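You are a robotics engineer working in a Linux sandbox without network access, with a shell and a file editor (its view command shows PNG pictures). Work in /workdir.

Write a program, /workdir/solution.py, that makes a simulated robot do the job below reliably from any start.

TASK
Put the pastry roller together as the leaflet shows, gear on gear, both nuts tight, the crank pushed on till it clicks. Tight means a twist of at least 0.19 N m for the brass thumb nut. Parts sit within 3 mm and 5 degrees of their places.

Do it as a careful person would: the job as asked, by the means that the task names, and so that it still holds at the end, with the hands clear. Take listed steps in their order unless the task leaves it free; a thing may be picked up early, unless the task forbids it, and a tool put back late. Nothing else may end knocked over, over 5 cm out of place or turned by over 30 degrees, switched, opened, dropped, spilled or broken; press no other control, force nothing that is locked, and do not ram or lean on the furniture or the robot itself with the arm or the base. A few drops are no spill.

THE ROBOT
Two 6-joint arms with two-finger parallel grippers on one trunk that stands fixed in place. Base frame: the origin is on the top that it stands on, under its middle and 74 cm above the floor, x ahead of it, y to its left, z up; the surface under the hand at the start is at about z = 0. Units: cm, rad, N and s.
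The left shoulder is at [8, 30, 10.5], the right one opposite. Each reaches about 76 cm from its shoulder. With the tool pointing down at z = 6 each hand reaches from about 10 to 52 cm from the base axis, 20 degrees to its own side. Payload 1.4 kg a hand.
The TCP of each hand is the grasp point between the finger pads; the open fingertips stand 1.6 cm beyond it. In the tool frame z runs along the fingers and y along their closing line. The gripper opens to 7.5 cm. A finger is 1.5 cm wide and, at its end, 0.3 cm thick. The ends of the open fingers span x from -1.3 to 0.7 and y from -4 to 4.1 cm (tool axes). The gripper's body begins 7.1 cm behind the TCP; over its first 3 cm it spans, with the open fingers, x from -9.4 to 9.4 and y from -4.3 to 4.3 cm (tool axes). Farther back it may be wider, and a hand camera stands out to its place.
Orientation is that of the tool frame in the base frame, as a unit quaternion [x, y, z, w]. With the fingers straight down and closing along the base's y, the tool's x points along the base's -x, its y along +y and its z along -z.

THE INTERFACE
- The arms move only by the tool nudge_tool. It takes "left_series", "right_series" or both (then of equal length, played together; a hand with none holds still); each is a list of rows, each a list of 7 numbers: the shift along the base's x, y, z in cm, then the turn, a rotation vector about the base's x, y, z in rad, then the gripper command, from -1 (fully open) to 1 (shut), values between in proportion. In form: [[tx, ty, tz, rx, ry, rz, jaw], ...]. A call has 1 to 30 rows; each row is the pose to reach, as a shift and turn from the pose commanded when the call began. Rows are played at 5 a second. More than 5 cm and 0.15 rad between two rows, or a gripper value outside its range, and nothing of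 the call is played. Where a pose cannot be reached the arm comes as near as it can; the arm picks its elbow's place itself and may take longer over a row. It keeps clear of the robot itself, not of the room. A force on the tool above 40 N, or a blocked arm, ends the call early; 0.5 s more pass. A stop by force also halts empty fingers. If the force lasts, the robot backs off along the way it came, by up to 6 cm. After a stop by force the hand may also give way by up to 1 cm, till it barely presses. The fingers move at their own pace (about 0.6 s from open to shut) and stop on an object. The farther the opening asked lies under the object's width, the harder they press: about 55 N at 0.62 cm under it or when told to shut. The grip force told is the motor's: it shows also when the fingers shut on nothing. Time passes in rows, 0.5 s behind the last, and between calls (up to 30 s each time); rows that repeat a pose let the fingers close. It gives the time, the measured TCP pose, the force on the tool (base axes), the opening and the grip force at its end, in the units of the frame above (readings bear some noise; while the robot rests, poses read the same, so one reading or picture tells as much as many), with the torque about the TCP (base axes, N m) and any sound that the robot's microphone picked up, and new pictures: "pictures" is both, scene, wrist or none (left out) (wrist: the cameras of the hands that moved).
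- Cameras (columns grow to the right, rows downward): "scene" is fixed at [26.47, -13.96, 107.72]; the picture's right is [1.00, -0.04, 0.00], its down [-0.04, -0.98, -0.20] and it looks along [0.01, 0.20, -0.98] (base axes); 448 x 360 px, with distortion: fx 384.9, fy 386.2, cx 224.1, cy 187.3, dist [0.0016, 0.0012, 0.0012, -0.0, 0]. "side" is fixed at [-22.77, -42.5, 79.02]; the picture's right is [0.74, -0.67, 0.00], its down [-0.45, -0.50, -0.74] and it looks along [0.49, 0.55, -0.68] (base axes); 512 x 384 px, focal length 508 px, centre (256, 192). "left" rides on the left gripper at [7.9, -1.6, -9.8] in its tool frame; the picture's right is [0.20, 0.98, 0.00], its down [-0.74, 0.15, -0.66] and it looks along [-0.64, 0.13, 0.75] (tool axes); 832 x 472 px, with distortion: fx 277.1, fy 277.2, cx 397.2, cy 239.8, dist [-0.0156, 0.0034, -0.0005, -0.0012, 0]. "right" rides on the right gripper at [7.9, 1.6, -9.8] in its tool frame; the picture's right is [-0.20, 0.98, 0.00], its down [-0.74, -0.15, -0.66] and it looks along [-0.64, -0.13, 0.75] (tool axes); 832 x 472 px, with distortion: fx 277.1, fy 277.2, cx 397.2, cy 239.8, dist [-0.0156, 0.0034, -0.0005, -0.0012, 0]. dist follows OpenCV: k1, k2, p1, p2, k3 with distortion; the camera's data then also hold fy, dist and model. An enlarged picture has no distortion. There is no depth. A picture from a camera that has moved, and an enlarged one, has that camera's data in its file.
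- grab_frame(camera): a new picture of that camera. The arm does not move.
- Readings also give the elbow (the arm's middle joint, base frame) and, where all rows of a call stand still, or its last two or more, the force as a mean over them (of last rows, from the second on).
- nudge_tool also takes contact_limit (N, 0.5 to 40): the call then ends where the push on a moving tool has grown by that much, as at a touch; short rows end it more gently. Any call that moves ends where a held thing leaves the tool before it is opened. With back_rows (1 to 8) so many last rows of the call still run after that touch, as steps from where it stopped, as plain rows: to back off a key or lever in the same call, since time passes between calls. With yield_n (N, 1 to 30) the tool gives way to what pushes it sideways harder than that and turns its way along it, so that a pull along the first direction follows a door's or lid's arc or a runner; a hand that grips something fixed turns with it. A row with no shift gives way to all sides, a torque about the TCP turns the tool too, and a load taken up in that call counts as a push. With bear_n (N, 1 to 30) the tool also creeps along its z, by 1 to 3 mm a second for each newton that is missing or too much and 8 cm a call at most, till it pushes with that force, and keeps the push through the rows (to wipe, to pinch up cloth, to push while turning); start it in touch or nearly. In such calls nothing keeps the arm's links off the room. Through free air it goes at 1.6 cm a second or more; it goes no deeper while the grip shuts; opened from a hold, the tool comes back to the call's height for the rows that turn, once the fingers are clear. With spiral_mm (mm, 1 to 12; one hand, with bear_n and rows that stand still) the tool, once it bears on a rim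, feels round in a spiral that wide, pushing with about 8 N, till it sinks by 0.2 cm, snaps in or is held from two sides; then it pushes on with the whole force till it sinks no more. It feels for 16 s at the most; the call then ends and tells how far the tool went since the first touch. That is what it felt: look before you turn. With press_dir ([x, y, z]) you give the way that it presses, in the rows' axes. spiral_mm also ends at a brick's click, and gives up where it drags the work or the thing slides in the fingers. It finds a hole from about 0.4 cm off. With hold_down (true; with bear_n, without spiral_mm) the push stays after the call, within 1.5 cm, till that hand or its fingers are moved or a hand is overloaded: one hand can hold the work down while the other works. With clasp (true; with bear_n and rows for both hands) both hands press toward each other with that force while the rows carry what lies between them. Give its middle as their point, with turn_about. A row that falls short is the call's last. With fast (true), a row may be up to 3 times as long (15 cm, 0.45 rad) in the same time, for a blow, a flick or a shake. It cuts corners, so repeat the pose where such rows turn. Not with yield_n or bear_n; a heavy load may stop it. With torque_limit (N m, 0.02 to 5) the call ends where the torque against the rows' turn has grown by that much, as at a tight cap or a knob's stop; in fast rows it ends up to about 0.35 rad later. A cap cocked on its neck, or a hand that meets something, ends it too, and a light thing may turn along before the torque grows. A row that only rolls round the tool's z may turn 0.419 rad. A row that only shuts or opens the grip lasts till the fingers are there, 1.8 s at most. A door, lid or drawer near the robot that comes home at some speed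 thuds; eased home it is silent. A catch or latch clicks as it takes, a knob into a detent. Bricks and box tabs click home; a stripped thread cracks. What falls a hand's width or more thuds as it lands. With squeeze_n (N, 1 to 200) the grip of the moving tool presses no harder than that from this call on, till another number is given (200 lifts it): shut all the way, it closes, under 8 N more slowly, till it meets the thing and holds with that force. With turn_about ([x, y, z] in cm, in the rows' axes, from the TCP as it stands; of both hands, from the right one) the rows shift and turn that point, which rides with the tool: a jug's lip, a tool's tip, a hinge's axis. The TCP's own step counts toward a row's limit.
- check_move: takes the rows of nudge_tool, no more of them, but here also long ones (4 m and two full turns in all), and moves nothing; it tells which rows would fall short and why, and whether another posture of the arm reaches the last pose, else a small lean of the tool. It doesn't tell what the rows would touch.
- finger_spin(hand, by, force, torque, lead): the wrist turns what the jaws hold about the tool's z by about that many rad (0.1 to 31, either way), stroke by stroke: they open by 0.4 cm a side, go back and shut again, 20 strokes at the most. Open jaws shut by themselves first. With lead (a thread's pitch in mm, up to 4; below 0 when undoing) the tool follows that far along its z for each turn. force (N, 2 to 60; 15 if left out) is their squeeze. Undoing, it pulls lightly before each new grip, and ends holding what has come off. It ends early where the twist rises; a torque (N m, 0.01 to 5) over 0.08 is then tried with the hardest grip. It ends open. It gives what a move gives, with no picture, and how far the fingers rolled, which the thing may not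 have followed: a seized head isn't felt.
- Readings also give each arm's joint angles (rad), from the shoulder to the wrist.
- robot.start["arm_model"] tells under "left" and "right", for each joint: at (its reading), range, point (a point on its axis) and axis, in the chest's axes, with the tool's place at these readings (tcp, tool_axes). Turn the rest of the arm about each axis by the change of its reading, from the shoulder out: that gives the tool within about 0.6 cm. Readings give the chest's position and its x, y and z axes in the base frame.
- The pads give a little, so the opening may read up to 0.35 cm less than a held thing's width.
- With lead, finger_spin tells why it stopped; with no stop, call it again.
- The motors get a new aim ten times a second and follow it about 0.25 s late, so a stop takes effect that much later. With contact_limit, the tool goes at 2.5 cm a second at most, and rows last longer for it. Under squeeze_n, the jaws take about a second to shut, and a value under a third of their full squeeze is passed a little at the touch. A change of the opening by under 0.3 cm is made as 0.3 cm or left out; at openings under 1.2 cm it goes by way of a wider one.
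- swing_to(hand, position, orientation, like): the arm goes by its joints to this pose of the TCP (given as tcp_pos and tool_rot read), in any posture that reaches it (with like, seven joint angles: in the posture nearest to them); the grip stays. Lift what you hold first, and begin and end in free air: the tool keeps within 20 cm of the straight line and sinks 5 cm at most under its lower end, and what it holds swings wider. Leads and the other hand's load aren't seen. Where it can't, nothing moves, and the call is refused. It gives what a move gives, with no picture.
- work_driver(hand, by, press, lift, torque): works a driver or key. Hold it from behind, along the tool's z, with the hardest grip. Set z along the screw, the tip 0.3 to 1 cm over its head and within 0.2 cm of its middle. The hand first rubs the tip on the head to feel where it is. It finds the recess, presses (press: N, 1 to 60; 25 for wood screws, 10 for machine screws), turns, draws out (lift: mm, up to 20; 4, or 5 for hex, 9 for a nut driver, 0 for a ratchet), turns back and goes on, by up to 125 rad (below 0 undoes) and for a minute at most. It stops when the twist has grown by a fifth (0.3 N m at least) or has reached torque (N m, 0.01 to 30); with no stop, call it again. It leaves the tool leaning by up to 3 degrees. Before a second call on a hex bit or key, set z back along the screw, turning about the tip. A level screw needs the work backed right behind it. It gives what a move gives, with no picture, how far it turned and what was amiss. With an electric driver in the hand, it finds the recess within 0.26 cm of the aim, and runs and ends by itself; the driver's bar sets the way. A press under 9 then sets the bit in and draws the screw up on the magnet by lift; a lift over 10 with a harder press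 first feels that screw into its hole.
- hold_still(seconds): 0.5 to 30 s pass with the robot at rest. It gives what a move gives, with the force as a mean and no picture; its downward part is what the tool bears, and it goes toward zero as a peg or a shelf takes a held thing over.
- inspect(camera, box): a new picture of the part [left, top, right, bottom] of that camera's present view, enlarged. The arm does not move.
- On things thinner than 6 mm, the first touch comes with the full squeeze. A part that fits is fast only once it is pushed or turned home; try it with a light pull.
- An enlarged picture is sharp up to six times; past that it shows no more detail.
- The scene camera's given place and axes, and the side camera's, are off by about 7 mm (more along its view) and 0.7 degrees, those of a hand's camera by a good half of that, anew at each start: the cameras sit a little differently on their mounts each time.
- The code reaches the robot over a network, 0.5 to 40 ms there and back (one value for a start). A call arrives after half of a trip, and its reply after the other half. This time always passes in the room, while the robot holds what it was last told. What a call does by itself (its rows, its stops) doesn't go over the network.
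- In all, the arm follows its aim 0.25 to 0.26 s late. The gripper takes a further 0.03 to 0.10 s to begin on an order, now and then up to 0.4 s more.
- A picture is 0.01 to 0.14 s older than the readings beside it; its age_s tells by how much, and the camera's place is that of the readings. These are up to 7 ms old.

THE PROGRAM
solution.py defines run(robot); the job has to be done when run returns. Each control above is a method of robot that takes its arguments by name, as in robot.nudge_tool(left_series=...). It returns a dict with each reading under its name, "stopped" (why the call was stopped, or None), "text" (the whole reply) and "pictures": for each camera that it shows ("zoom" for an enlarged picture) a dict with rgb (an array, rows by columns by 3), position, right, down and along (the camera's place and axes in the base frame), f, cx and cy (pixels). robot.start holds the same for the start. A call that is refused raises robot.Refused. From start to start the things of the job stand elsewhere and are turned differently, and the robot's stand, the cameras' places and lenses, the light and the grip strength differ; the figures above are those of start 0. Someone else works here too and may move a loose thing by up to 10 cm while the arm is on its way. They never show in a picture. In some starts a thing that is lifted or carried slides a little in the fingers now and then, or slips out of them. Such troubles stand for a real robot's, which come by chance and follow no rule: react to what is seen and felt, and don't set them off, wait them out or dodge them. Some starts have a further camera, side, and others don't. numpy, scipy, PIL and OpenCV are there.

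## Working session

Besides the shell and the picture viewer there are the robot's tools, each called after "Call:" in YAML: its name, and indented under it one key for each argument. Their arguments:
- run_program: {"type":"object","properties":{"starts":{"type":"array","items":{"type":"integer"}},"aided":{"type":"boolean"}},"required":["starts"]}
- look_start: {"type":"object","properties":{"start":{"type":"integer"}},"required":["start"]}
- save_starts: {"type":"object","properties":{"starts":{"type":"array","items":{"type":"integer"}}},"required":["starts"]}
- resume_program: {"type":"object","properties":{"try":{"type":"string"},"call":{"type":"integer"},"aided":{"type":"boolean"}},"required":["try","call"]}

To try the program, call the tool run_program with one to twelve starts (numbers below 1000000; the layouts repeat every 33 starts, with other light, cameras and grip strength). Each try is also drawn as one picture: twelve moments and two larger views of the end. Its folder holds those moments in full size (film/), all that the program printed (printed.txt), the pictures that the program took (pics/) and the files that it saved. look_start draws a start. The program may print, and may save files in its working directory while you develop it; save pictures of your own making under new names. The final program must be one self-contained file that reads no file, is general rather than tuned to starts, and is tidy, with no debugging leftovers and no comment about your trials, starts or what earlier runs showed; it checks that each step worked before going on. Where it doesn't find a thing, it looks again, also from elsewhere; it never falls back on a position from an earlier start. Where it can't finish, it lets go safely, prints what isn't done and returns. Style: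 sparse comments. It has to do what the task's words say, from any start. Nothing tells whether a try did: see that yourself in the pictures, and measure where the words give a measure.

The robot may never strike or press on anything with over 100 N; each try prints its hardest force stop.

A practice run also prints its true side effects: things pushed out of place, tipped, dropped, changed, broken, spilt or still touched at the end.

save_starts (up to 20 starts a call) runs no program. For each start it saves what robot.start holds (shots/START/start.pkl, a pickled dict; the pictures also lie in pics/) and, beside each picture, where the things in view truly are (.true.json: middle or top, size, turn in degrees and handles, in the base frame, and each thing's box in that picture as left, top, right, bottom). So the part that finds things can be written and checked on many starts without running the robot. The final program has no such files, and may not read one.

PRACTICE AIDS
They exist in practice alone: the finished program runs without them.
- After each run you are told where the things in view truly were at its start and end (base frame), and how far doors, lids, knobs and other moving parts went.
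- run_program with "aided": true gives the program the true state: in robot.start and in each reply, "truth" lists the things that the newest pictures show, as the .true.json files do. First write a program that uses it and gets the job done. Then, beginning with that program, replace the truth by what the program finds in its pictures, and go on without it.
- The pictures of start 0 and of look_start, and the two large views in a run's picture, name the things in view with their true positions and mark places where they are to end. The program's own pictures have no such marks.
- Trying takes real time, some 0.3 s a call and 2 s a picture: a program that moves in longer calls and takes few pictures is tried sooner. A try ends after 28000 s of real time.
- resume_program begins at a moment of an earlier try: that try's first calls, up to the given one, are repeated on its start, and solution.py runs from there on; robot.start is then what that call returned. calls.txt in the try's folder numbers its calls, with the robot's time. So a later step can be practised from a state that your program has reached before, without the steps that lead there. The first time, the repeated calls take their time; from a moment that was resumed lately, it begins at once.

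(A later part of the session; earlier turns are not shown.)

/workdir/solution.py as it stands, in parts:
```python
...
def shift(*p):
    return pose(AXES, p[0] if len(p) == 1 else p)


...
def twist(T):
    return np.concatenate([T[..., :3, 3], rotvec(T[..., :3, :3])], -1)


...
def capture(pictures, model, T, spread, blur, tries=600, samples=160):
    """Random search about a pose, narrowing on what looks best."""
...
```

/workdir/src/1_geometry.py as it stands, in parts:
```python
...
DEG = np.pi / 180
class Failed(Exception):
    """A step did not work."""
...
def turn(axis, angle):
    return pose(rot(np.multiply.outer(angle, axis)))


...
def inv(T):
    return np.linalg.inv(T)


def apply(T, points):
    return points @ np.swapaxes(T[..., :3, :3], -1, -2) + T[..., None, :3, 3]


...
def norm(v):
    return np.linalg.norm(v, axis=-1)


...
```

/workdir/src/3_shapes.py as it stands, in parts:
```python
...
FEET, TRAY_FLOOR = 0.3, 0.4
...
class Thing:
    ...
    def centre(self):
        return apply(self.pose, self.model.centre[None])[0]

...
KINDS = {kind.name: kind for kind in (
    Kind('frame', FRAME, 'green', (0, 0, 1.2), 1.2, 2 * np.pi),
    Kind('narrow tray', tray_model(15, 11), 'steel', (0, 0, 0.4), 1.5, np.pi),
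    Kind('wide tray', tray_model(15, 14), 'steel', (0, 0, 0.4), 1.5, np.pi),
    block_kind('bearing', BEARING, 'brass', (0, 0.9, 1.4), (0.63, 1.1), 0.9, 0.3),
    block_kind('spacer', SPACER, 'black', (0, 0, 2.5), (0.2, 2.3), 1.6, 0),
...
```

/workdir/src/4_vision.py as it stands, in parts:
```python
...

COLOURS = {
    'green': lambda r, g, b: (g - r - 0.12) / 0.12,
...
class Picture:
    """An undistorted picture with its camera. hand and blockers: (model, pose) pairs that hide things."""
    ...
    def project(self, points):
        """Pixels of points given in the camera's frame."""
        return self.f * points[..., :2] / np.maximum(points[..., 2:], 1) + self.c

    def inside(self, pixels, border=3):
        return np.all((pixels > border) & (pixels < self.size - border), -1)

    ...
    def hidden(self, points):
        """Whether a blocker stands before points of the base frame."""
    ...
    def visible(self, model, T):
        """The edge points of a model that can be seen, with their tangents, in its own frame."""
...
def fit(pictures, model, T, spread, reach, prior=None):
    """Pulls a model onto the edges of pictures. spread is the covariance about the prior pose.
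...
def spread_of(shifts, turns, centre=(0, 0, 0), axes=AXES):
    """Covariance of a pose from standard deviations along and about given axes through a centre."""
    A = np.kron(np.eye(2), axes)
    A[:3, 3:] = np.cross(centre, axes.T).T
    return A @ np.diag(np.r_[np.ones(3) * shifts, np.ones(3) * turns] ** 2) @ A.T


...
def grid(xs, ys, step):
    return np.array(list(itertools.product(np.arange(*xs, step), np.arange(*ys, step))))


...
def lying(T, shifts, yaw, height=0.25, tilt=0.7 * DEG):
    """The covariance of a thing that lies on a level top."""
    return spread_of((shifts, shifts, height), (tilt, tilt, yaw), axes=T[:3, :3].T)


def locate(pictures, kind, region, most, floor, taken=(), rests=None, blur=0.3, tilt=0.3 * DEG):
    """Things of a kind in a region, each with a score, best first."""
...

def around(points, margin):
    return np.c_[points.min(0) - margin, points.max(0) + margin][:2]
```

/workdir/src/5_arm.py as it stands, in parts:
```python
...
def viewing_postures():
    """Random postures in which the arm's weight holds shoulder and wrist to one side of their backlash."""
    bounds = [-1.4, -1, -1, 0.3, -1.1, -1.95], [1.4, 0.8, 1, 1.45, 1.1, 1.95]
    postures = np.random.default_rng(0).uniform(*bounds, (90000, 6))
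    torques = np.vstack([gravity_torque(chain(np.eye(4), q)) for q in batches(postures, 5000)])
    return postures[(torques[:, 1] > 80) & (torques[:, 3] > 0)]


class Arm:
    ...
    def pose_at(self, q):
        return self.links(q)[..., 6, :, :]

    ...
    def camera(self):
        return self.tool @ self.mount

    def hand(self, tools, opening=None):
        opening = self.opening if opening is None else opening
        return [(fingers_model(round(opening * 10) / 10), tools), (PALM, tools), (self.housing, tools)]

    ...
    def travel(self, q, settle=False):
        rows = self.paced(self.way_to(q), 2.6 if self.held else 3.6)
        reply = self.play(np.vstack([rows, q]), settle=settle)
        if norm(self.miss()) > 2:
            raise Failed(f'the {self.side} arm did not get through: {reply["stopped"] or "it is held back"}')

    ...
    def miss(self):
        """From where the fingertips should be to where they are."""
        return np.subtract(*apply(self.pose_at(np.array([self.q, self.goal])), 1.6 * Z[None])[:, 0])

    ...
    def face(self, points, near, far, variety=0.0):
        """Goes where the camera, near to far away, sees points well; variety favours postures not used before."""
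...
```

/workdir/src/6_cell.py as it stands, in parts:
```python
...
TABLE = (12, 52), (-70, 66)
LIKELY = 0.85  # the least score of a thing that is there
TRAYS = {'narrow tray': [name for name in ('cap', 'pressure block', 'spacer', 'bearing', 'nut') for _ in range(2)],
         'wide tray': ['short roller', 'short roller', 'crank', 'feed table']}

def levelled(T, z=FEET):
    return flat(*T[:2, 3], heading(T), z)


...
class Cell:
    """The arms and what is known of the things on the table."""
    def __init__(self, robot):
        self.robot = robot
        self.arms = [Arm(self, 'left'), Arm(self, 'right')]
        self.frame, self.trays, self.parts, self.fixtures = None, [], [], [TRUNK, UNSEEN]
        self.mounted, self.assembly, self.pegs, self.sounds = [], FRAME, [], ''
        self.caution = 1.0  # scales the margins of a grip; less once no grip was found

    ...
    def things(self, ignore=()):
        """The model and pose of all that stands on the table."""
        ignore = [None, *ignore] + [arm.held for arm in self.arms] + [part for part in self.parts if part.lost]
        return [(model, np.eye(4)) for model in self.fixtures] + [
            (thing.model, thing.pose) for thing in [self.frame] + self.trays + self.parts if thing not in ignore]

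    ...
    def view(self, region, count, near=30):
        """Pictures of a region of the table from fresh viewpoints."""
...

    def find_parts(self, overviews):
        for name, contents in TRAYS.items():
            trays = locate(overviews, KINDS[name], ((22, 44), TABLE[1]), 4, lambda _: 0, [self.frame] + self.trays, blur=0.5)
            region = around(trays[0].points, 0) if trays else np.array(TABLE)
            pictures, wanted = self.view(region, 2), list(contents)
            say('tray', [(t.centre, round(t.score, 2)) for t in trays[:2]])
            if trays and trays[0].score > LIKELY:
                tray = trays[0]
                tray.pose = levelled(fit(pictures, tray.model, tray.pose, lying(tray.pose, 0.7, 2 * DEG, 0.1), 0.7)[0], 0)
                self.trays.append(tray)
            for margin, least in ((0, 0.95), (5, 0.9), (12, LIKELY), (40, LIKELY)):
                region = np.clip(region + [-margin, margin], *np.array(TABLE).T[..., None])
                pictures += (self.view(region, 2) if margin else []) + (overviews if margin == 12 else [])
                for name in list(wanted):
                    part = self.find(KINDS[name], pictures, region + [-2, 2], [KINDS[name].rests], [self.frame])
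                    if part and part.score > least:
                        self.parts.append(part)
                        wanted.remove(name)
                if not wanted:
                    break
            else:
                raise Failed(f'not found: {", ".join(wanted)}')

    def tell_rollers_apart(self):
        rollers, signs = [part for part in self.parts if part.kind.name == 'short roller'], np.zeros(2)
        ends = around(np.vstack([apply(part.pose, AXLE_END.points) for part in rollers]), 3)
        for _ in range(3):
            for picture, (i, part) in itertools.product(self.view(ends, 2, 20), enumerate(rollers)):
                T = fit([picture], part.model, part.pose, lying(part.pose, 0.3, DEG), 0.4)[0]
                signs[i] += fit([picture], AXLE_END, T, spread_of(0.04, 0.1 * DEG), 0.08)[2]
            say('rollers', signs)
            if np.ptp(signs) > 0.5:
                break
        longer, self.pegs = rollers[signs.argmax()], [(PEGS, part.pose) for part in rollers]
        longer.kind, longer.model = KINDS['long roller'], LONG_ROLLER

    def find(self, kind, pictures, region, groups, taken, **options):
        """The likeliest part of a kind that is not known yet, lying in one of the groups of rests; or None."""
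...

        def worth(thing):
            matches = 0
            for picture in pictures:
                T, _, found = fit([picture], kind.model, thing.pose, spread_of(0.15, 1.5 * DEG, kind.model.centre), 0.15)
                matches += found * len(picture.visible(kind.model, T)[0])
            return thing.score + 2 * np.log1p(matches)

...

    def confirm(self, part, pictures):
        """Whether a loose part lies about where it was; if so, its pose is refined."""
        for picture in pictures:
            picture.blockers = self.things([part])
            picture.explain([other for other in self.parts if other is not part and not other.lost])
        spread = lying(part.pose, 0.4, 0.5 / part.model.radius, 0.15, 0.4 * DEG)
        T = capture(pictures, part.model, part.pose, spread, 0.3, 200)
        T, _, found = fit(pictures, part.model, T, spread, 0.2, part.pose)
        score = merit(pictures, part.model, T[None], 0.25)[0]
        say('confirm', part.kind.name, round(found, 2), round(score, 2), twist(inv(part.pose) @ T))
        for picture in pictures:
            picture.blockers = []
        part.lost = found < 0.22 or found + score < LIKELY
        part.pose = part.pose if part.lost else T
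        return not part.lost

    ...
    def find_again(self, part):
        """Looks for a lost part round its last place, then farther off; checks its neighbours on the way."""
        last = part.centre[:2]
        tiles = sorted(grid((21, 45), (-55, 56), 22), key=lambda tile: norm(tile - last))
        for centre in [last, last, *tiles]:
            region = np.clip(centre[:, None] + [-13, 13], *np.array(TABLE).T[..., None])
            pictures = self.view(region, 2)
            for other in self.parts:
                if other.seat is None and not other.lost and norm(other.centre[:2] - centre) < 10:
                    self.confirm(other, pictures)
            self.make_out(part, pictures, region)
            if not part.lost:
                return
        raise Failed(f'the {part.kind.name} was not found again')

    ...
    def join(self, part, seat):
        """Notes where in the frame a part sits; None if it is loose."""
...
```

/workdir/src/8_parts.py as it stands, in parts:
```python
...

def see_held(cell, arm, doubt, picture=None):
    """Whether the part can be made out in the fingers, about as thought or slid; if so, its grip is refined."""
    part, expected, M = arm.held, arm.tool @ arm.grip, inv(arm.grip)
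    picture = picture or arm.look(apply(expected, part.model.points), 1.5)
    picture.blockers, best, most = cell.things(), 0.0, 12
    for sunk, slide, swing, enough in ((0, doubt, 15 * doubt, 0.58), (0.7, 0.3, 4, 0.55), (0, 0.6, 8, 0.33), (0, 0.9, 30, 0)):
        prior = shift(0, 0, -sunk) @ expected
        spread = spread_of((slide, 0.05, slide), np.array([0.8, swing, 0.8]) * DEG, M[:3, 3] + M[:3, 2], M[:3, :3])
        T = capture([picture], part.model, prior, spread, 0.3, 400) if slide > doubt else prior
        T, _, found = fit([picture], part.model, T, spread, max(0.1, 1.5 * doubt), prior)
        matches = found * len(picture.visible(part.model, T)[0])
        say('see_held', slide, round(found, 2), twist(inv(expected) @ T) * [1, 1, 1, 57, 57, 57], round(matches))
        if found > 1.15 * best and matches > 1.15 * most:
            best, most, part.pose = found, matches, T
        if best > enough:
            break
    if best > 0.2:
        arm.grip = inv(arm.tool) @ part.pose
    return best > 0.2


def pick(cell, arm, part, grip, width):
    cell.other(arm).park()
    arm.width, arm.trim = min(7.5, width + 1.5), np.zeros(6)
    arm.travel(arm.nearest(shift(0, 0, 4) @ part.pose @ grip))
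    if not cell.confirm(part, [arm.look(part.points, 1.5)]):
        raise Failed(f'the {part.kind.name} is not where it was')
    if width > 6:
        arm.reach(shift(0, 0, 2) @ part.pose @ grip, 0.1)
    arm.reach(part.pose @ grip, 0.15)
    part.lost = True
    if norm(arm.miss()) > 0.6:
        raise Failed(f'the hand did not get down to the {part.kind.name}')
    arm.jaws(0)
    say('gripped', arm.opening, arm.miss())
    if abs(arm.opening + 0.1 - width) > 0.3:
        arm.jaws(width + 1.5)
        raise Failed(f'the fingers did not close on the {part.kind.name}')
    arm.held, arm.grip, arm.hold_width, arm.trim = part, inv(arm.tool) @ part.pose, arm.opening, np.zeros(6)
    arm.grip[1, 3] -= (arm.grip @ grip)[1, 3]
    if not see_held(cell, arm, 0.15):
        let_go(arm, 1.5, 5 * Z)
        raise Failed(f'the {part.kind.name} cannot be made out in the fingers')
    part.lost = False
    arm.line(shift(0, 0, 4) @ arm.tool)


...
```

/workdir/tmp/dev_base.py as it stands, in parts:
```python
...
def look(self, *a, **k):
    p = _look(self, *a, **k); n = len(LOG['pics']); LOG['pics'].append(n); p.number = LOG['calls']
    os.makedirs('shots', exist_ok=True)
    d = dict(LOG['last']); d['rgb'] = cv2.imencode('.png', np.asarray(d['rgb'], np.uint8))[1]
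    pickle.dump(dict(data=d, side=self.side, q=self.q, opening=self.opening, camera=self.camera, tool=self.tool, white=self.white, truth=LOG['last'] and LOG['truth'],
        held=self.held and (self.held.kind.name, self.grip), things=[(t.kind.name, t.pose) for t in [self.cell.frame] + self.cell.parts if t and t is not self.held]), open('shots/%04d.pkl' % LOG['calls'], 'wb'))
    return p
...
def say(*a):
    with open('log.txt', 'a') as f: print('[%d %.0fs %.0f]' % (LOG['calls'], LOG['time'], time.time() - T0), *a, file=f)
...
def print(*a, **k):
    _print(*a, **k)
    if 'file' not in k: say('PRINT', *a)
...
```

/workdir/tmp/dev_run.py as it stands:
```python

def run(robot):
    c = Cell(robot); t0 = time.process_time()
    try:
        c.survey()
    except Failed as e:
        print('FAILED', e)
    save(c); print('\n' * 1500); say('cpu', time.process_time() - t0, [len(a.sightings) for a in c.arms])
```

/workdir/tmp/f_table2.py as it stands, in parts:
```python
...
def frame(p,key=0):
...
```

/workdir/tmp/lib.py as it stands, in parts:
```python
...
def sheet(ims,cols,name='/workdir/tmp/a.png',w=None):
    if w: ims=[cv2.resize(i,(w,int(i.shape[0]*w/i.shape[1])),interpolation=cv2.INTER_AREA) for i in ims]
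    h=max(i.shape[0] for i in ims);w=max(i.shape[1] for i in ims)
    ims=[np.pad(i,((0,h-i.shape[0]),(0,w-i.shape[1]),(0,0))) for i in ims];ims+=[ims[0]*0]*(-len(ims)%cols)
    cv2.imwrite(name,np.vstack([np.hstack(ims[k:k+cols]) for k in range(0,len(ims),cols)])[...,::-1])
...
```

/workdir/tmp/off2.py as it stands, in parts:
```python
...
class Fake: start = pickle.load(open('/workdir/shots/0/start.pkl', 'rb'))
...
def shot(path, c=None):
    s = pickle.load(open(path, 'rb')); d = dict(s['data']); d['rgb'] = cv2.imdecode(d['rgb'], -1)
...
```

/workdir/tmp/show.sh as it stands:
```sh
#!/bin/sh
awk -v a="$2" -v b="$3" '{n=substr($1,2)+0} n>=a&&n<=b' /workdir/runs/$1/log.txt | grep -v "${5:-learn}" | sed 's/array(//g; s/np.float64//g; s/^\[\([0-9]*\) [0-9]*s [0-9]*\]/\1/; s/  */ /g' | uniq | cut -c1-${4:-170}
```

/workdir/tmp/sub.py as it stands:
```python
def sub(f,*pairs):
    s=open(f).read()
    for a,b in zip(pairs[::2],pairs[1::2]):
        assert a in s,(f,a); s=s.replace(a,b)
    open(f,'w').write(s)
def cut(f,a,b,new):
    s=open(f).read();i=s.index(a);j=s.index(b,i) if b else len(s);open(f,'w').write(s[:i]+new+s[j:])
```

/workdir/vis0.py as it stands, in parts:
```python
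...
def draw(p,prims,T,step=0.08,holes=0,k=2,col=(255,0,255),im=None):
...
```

```bash
cd /workdir && for r in runs/03[0-2]_start*; do echo -n "$(basename $r | cut -c2-) "; grep " tray " $r/log.txt | sed 's/array(//g; s/np.float64//g; s/^\[[^]]*\] tray//; s/[]()[]//g; s/  */ /g' | awk -F, '{printf "(%.0f,%.0f)%s vs (%.0f,%.0f)%s | ", $1,$2,$4,$5,$6,$8}'; awk '/survey \[/{exit} /found/{n++} END{print n}' $r/log.txt; done
```

```text
30_start1 (33,38) 1.39 vs (33,38) 1.37 | (33,0) vs (0,0) | (33,-21) 1.24 vs (33,-21) 1.17 | (33,0) vs (0,0) | 14
30_start12 (33,7) 1.28 vs (33,7) 1.28 | (33,0) vs (0,0) | (33,-47) 1.23 vs (33,-47) 1.22 | (32,0) vs (0,0) | 14
30_start33 (34,37) 1.32 vs (34,37) 1.31 | (34,0) vs (0,0) | (32,-18) 1.19 vs (32,-18) 1.19 | (32,0) vs (0,0) | 14
30_start37 (34,36) 1.36 vs (34,36) 1.35 | (34,0) vs (0,0) | (31,-20) 1.23 vs (31,-20) 1.22 | (31,0) vs (0,0) | 14
30_start42 (32,37) 1.36 vs (32,37) 1.34 | (32,0) vs (0,0) | (33,-21) 1.22 vs (33,-21) 1.2 | (33,0) vs (0,0) | 14
30_start47 (34,36) 1.34 vs (34,36) 1.32 | (34,0) vs (0,0) | (31,-20) 1.22 vs (31,-20) 1.22 | (31,0) vs (0,0) | 14
30_start53 (32,7) 1.36 vs (32,7) 1.36 | (32,0) vs (0,0) | 14
30_start54 (32,37) 1.39 vs (32,37) 1.39 | (32,0) vs (0,0) | (30,-18) 1.1 vs (30,-18) 1.09 | (30,0) vs (0,0) | 14
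30_start57 (35,36) 1.12 vs (28,57) 0.98 | (35,0) vs (0,0) | (33,-19) 1.16 vs (33,-19) 1.16 | (33,0) vs (0,0) | 16
30_start58 (32,38) 1.38 vs (32,38) 1.37 | (32,0) vs (0,0) | (34,-20) 1.15 vs (34,-20) 1.1 | (34,0) vs (0,0) | 14
30_start6 (34,47) 1.08 vs (35,-14) 0.97 | (34,0) vs (0,0) | (34,-11) 1.24 vs (34,-11) 1.23 | (34,0) vs (0,0) | 14
30_start63 (34,37) 1.41 vs (34,37) 1.41 | (34,0) vs (0,0) | (30,-20) 1.23 vs (31,-20) 1.22 | (31,0) vs (0,0) | 14
31_start12 (33,6) 1.24 vs (40,-48) 0.89 | (33,-47) 1.25 vs (33,-47) 1.24 | 14
31_start16 (34,37) 1.37 vs (34,37) 1.37 | (31,-20) 1.24 vs (31,-20) 1.23 | 15
31_start17 (34,37) 1.4 vs (34,37) 1.37 | (31,-19) 1.26 vs (31,-19) 1.25 | 14
31_start19 (34,37) 1.41 vs (34,37) 1.41 | (31,-18) 1.21 vs (31,-18) 1.17 | 14
31_start20 (34,6) 1.28 vs (33,6) 1.27 | (32,-49) 1.29 vs (32,-49) 1.29 | 15
31_start23 (34,37) 1.33 vs (34,37) 1.32 | (31,-19) 1.12 vs (31,-20) 1.09 | 14
31_start27 (33,6) 1.3 vs (33,6) 1.28 | (31,-49) 1.25 vs (31,-49) 1.25 | 14
31_start28 (34,37) 1.37 vs (34,37) 1.37 | (35,-21) 1.06 vs (35,-21) 1.05 | 17
31_start30 (34,37) 1.4 vs (34,37) 1.4 | (31,-20) 1.26 vs (31,-20) 1.24 | 14
31_start33 (34,37) 1.39 vs (34,37) 1.34 | (32,-18) 1.2 vs (32,-18) 1.19 | 14
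31_start47 (34,36) 1.38 vs (33,36) 1.3 | (32,-20) 1.26 vs (32,-20) 1.25 | 16
31_start57 (34,37) 1.18 vs (26,58) 0.95 | (32,-19) 1.18 vs (27,-18) 1.01 | 14
32_start13 (33,37) 1.44 vs (33,37) 1.44 | (31,-20) 1.18 vs (31,-20) 1.16 | 14
32_start21 (33,36) 1.38 vs (33,36) 1.38 | (31,-18) 1.24 vs (30,-18) 1.01 | 14
32_start24 (34,37) 1.14 vs (27,59) 1.13 | 20
32_start26 (34,37) 1.3 vs (34,37) 1.29 | (31,-20) 1.1 vs (31,-20) 1.1 | 14
32_start28 (34,37) 1.39 vs (34,37) 1.37 | (35,-21) 1.09 vs (35,-21) 1.06 | 18
32_start31 (33,37) 1.37 vs (33,37) 1.37 | (33,-19) 1.21 vs (32,-19) 1.21 | 14
32_start32 (34,38) 1.44 vs (34,38) 1.42 | (34,-20) 1.15 vs (33,-20) 1.12 | 14
32_start4 (33,36) 1.39 vs (33,36) 1.36 | (31,-20) 1.22 vs (31,-20) 1.21 | 14
32_start5 (34,8) 1.28 vs (34,8) 1.26 | (33,-51) 1.25 vs (33,-51) 1.25 | 14
32_start6 (34,47) 1.1 vs (33,-15) 1.0 | (32,-11) 1.25 vs (32,-11) 1.25 | 14
32_start7 (34,7) 1.22 vs (29,29) 1.02 | (32,-49) 1.25 vs (32,-49) 1.24 | 14
32_start9 (33,37) 1.41 vs (33,37) 1.41 | (33,-21) 1.23 vs (33,-21) 1.23 | 14
```

```bash
cd /workdir && ls runs/032_start24/shots | head -30 | tr '\n' ' '; cat > tmp/v3.py <<'EOF'
exec(open('/workdir/tmp/off2.py').read())
fs=sorted(glob.glob('/workdir/runs/%s/shots/*.pkl'%sys.argv[1]));P=[shot(f) for f in fs[:10]]
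P=[p for p in P if p.size[0]==832 and p.f[0]<300][:3]
sheet([draw(p,[],.7) for p in P]+[cv2.resize(cv2.imread('/workdir/shots/%s/pics/000_scene.png'%sys.argv[1].split('start')[1])[...,::-1],(410,330))],2)
EOF
OMP_NUM_THREADS=1 python tmp/v3.py 032_start24
```

```text
0006.pkl 0008.pkl 0010.pkl 0013.pkl 0016.pkl 0018.pkl 0020.pkl 0023.pkl 0027.pkl 0030.pkl 0033.pkl 0036.pkl 0041.pkl 0044.pkl 0046.pkl 0049.pkl 0052.pkl 0055.pkl 0057.pkl 0059.pkl 0061.pkl 0063.pkl 0066.pkl 0069.pkl 0071.pkl 
```

View /workdir/tmp/a.png

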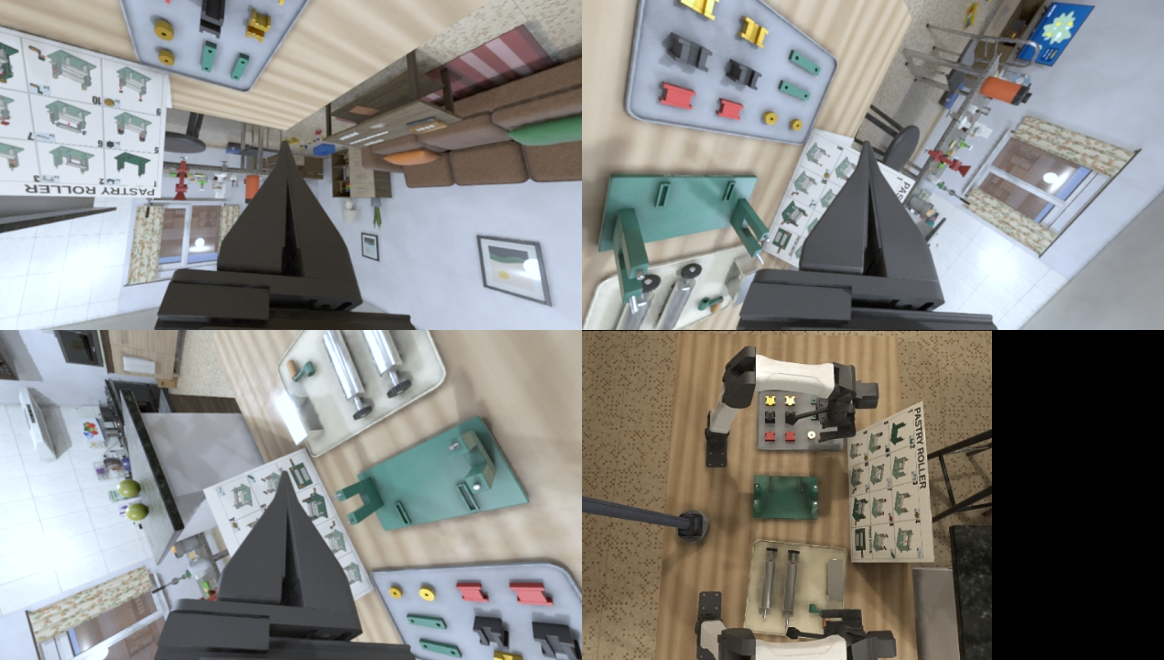

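```bash
cd /workdir/tmp && cat > ed.py <<'EOF'
from sub import *
sub('../src/5_arm.py', """        if norm(self.miss()) > 2:
""", """        if norm((self.tool - self.pose_at(q))[:3, 3]) > 2:
""")
cut('../src/6_cell.py', """
        def worth(thing):""", "    def confirm(", """        return likeliest(pictures, things)

""")
sub('../src/6_cell.py', """LIKELY = 0.85  # the least score of a thing that is there
""", "")
sub('../src/4_vision.py', """COLOURS = {""", """LIKELY = 0.85  # the least score of a thing that is there
COLOURS = {""",
"""def around(points""", '''def likeliest(pictures, things):
    """The likely thing that accounts for the most edges in the pictures, or None."""
    def worth(thing):
        model, matches = thing.model, 0
        for picture in pictures:
            T, _, found = fit([picture], model, thing.pose, spread_of(0.15, 1.5 * DEG, model.centre), 0.15)
            matches += found * len(picture.visible(model, T)[0])
        return thing.score + 2 * np.log1p(matches)

    return max((thing for thing in things if thing.score > LIKELY), key=worth, default=None)


def around(points''')
cut('../src/6_cell.py', "    def find_parts(", "    def tell_rollers_apart", '''    def find_parts(self, overviews):
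        for name, contents in TRAYS.items():
            middles, known = ((22, 44), TABLE[1]), [self.frame] + self.trays
            tray = likeliest(overviews, locate(overviews, KINDS[name], middles, 5, lambda _: 0, known, blur=0.5))
            region = around(tray.points, 0) if tray else np.array(TABLE)
            pictures, wanted = self.view(region, 2), list(contents)
            say('tray', tray and (tray.centre, round(tray.score, 2)))
            if tray:
                spread = lying(tray.pose, 0.7, 2 * DEG, 0.1)
                tray.pose = levelled(fit(pictures, tray.model, tray.pose, spread, 0.7)[0], 0)
                self.trays.append(tray)
            for margin, least in ((0, 1), (1, 0.95), (2, 0.9), (4, LIKELY), (12, LIKELY), (40, LIKELY)):
                region = on_table(region + [-margin, margin])
                if margin:
                    pictures = self.view(region, 2) + (overviews if margin > 10 else [])
                for kind in map(KINDS.get, list(wanted)):
                    part = self.find(kind, pictures, region + [-2, 2], [kind.rests], [self.frame])
                    if part and part.score > least:
                        self.parts.append(part)
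                        wanted.remove(kind.name)
                if not wanted:
                    break
            else:
                raise Failed(f'not found: {", ".join(wanted)}')

''')
sub('../src/6_cell.py', "np.clip(centre[:, None] + [-13, 13], *np.array(TABLE).T[..., None])", "on_table(centre[:, None] + [-13, 13])",
"def levelled(", '''def on_table(region):
    return np.clip(region, *np.array(TABLE).T[..., None])


def levelled(''')
EOF
python ed.py; cd ..; cat > tmp/v4.py <<'EOF'
exec(open('/workdir/tmp/off2.py').read())
t=time.time();c=Cell(Fake);print(time.time()-t,len(viewing_postures()))
for a in c.arms: a.q=a.goal=a.parked
tab=grid((14,50),(-66,64),2);tab=np.c_[tab,np.ones(len(tab))];cover=np.zeros(len(tab))
for a in c.arms:
    def tr(q,settle=False,a=a): a.q=a.goal=q
    a.travel=tr
    for y in (48,26,6):
        spots = grid((18, 50), (y - 18, y + 19), 6) * [1, a.sign];pts=np.c_[spots, np.ones(len(spots))]
        a.face(pts,*eval(sys.argv[1]),0);a.width=a.opening=0
        p=Picture(Fake.start['pictures'][a.side],a.camera,a.hand(a.tool)[:2])
        vis=lambda P:p.inside(p.project(apply(inv(p.camera),P)))&~p.hidden(P)&(apply(inv(p.camera),P)[:,2]>2)
        cover+=vis(tab)*(norm(tab-a.camera[:3,3])<60)
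        print(a.side,y,a.q.round(2),a.camera[:3,3].round(0),a.camera[:3,2].round(2),vis(pts).mean().round(2))
    a.q=a.goal=a.parked
print('\n'.join(''.join(str(int(v)) for v in row) for row in cover.reshape(18,-1)[::2]))
EOF
OMP_NUM_THREADS=1 python tmp/v4.py 34,48
```

```text
0.41235876083374023 44878
left 48 [ 1.13 -0.37  0.21  1.23 -0.36  1.02] [ 7. 49. 26.] [ 0.92  0.29 -0.25] 0.74
left 26 [-1.03 -0.44 -0.    1.37  0.49 -1.79] [12.  5. 37.] [ 0.77  0.44 -0.46] 1.0
left 6 [-0.66 -0.3  -0.12  1.17 -0.35 -1.24] [12.  7. 42.] [ 0.8  -0.17 -0.57] 0.98
right 48 [-1.36 -0.19  0.1   1.42  0.52 -1.4 ] [  3. -53.  25.] [ 0.95 -0.12 -0.27] 0.83
right 26 [ 0.3  -0.35 -0.09  1.39  0.2   1.21] [ 18. -12.  40.] [ 0.71 -0.3  -0.64] 0.98
right 6 [ 0.4   0.02 -0.44  1.27  0.42  1.59] [27. -5. 47.] [ 0.58 -0.06 -0.81] 0.98
00000111111111122222222222211112222222332221111111111111111100000
00000111111111222222222222223222222223333222222111111111111100000
11111222222223333333322223333322222233333322222222211111111000001
11111222222233333333334433333332222333333332222222222333222111111
11111222222222222344444444333333223333333333222333333333221111111
11111122222222222233444444444333323333333333333333333333211111111
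11111112222222222222444444444333343333333333443333333332111111111
11111111222222222222344444433333444433333344444433333221111111111
11111111122222222222223443333334444443333444444432322111111111111
```

```bash
cd /workdir && cat > tmp/st3.py <<'EOF'
import glob,re,collections,sys,numpy as np
S=collections.defaultdict(list);C=collections.defaultdict(list);G=collections.defaultdict(list)
for f in sum([glob.glob(f'runs/{r}_start*/log.txt') for r in sys.argv[1:]],[]):
    L=[l.split('] ',1)[-1] for l in open(f)];name=None
    for i,l in enumerate(L):
        if l.startswith('FETCH'): name=re.match(r'FETCH (.*?) (left|right)',l)[1]
        if l.startswith(('RIGHT','PRINT')): name=None
        if name and l.startswith('confirm '+name): C[name].append(float(l[len(name)+9:].split()[0]))
        if name and l.startswith('gripped') and L[i+1].startswith('see_held'): S[name].append(float(L[i+1].split()[2]))
        m=re.match(r'gauge (.*?) (\d\.\d+)',l)
        if m and not L[i-1].startswith('gauge'): G[m[1]].append(float(m[2]))
for t,D in (('held',S),('confirm',C),('gauge',G)):
    for k,v in D.items(): print(t,k,len(v),np.sort(v)[:7],np.median(v))
EOF
python tmp/st3.py 030 031 032
```

```text
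held feed table 39 [0.27 0.34 0.36 0.37 0.38 0.41 0.41] 0.46
held bearing 83 [0.58 0.61 0.61 0.61 0.62 0.63 0.63] 0.68
held long roller 45 [0.27 0.3  0.32 0.34 0.37 0.4  0.42] 0.48
held spacer 99 [0.51 0.54 0.55 0.56 0.56 0.56 0.56] 0.65
held short roller 40 [0.38 0.39 0.39 0.41 0.43 0.43 0.44] 0.53
held pressure block 103 [0.34 0.56 0.57 0.58 0.59 0.62 0.63] 0.69
held cap 73 [0.34 0.59 0.6  0.65 0.65 0.67 0.68] 0.77
held nut 69 [0.27 0.3  0.31 0.63 0.65 0.66 0.67] 0.73
held crank 63 [0.24 0.4  0.42 0.44 0.45 0.45 0.46] 0.63
confirm feed table 40 [0.34 0.35 0.39 0.4  0.4  0.41 0.41] 0.51
confirm bearing 85 [0.   0.06 0.44 0.5  0.55 0.56 0.56] 0.63
confirm long roller 49 [0.11 0.15 0.16 0.16 0.24 0.29 0.3 ] 0.52
confirm spacer 100 [0.01 0.37 0.54 0.54 0.56 0.59 0.59] 0.68
confirm short roller 43 [0.1  0.15 0.15 0.22 0.24 0.24 0.25] 0.51
confirm pressure block 106 [0.22 0.22 0.4  0.4  0.61 0.62 0.63] 0.72
confirm cap 74 [0.01 0.41 0.46 0.58 0.62 0.64 0.64] 0.765
confirm nut 69 [0.38 0.42 0.42 0.43 0.53 0.53 0.54] 0.64
confirm crank 63 [0.26 0.27 0.31 0.32 0.4  0.41 0.41] 0.59
gauge feed table 33 [0.36 0.39 0.42 0.47 0.5  0.5  0.5 ] 0.58
gauge bearing 66 [0.52 0.55 0.55 0.56 0.57 0.59 0.59] 0.675
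gauge long roller 32 [0.53 0.54 0.57 0.58 0.58 0.58 0.59] 0.665
gauge spacer 64 [0.52 0.55 0.55 0.55 0.56 0.57 0.57] 0.63
gauge short roller 32 [0.54 0.59 0.6  0.61 0.62 0.64 0.64] 0.69
gauge pressure block 64 [0.59 0.6  0.62 0.62 0.62 0.65 0.65] 0.72
gauge cap 59 [0.56 0.57 0.57 0.58 0.59 0.59 0.6 ] 0.66
gauge nut 117 [0.22 0.23 0.23 0.24 0.41 0.47 0.49] 0.64
gauge crank 24 [0.14 0.17 0.18 0.37 0.44 0.44 0.47] 0.49
```

```bash
cd /workdir/tmp && cat > ed.py <<'EOF'
from sub import *
cut('../src/8_parts.py', "def see_held(", "def pick(", '''SLIPS = (0.7, 0.3, 4, 0.55), (0, 0.6, 8, 0.33), (0, 0.9, 30, 0)  # sunk, slide, swing, share of edges that will do


def see_held(cell, arm, doubt, picture=None, slips=SLIPS, least=0.2):
    """Whether the part can be made out in the fingers, about as thought or slid; if so, its grip is refined."""
    part, expected, M = arm.held, arm.tool @ arm.grip, inv(arm.grip)
    picture = picture or arm.look(apply(expected, part.model.points), 1.5)
    picture.blockers, best, most = cell.things(), 0.0, 12
    for sunk, slide, swing, enough in ((0, doubt, 15 * doubt, 0.58), *slips):
        prior = shift(0, 0, -sunk) @ expected
        spread = spread_of((slide, 0.05, slide), np.array([0.8, swing, 0.8]) * DEG, M[:3, 3] + M[:3, 2], M[:3, :3])
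        T = capture([picture], part.model, prior, spread, 0.3, 400) if slide > doubt else prior
        T, _, found = fit([picture], part.model, T, spread, max(0.1, 1.5 * doubt), prior)
        matches = found * len(picture.visible(part.model, T)[0])
        say('see_held', slide, round(found, 2), twist(inv(expected) @ T) * [1, 1, 1, 57, 57, 57], round(matches))
        if found > 1.15 * best and matches > 1.15 * most:
            best, most, part.pose = found, matches, T
        if best > max(enough, least):
            break
    if best > least:
        arm.grip = inv(arm.tool) @ part.pose
    return best > least


''')
sub('../src/8_parts.py', """    if not see_held(cell, arm, 0.15):
""", """    plain = part.model.radius < 3.5 and not part.tipped and cell.caution == 1
    if not see_held(cell, arm, 0.15, slips=SLIPS[1:2], least=0.44 if plain else 0.2):
        cell.caution *= 0.9
""")
sub('../src/6_cell.py', "# scales the margins of a grip; less once no grip was found", "# scales the margins of a grip; less once no good grip was found")
EOF
python ed.py; cd ..
cat > tmp/final.py <<'EOF'
import glob,re
s=''.join(open(f).read() for f in sorted(glob.glob('/workdir/src/*.py')))
s=re.sub(r'(?m)^ *(0 and )?say\(.*\n','',s)
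assert 'say(' not in s
open('/workdir/solution.py','w').write(s)
for i,l in enumerate(s.split('\n')):
    if len(l)>120: print(i+1,len(l),l.strip()[:130])
print(s.count('\n'),'lines')
EOF
cat > build.sh <<'EOF'
#!/bin/sh
cd /workdir
if [ "$1" = final ]; then python tmp/final.py; else cat src/*.py tmp/dev_base.py ${1:-tmp/dev_run.py} > solution.py; fi
python -m py_compile solution.py
EOF
./build.sh final; python -m pyflakes solution.py 2>&1 | head; python -c "
import solution as s
print({k:round(v.model.radius,1) for k,v in s.KINDS.items()})"
```

```text
1426 128 starts = [self.frame.pose] + ([capture(pictures, self.assembly, prior, spread, reach, 300, 600)] if reach > 0.2 else [])
1443 124 others = [thing.pose for thing in locate(pictures, KINDS['frame'], region, 3, lambda _: FEET)] if margin else []
1837 121 waggle = self.place @ turn(self.seat.out, 0.1 * radius * np.sin(np.arange(13) * np.pi / 3)) @ inv(self.place)
2073 lines
python3.13: No module named pyflakes
{'frame': np.float64(14.8), 'narrow tray': np.float64(18.6), 'wide tray': np.float64(20.5), 'bearing': np.float64(2.4), 'spacer': np.float64(2.9), 'pressure block': np.float64(2.3), 'long roller': np.float64(12.0), 'short roller': np.float64(10.8), 'feed table': np.float64(7.4), 'cap': np.float64(3.7), 'nut': np.float64(2.0), 'crank': np.float64(5.0)}
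```

```bash
cd /workdir/tmp && cat > ed.py <<'EOF'
from sub import *
sub('../src/8_parts.py', "part.model.radius < 3.5", "part.model.radius < 4",
"""            waggle = self.place @ turn(self.seat.out, 0.1 * radius * np.sin(np.arange(13) * np.pi / 3)) @ inv(self.place)
""", """            angles = 0.1 * radius * np.sin(np.arange(13) * np.pi / 3)
            waggle = self.place @ turn(self.seat.out, angles) @ inv(self.place)
""")
sub('../src/6_cell.py', """        starts = [self.frame.pose] + ([capture(pictures, self.assembly, prior, spread, reach, 300, 600)] if reach > 0.2 else [])
""", """        starts = [self.frame.pose]
        if reach > 0.2:
            starts.append(capture(pictures, self.assembly, prior, spread, reach, 300, 600))
""", """            others = [thing.pose for thing in locate(pictures, KINDS['frame'], region, 3, lambda _: FEET)] if margin else []
            for T in others + [last]:
""", """            others = locate(pictures, KINDS['frame'], region, 3, lambda _: FEET) if margin else []
            for T in [thing.pose for thing in others] + [last]:
""")
EOF
python ed.py; cd ..; ./build.sh final && ./build.sh tmp/x1.py
```

```text
2076 lines
```

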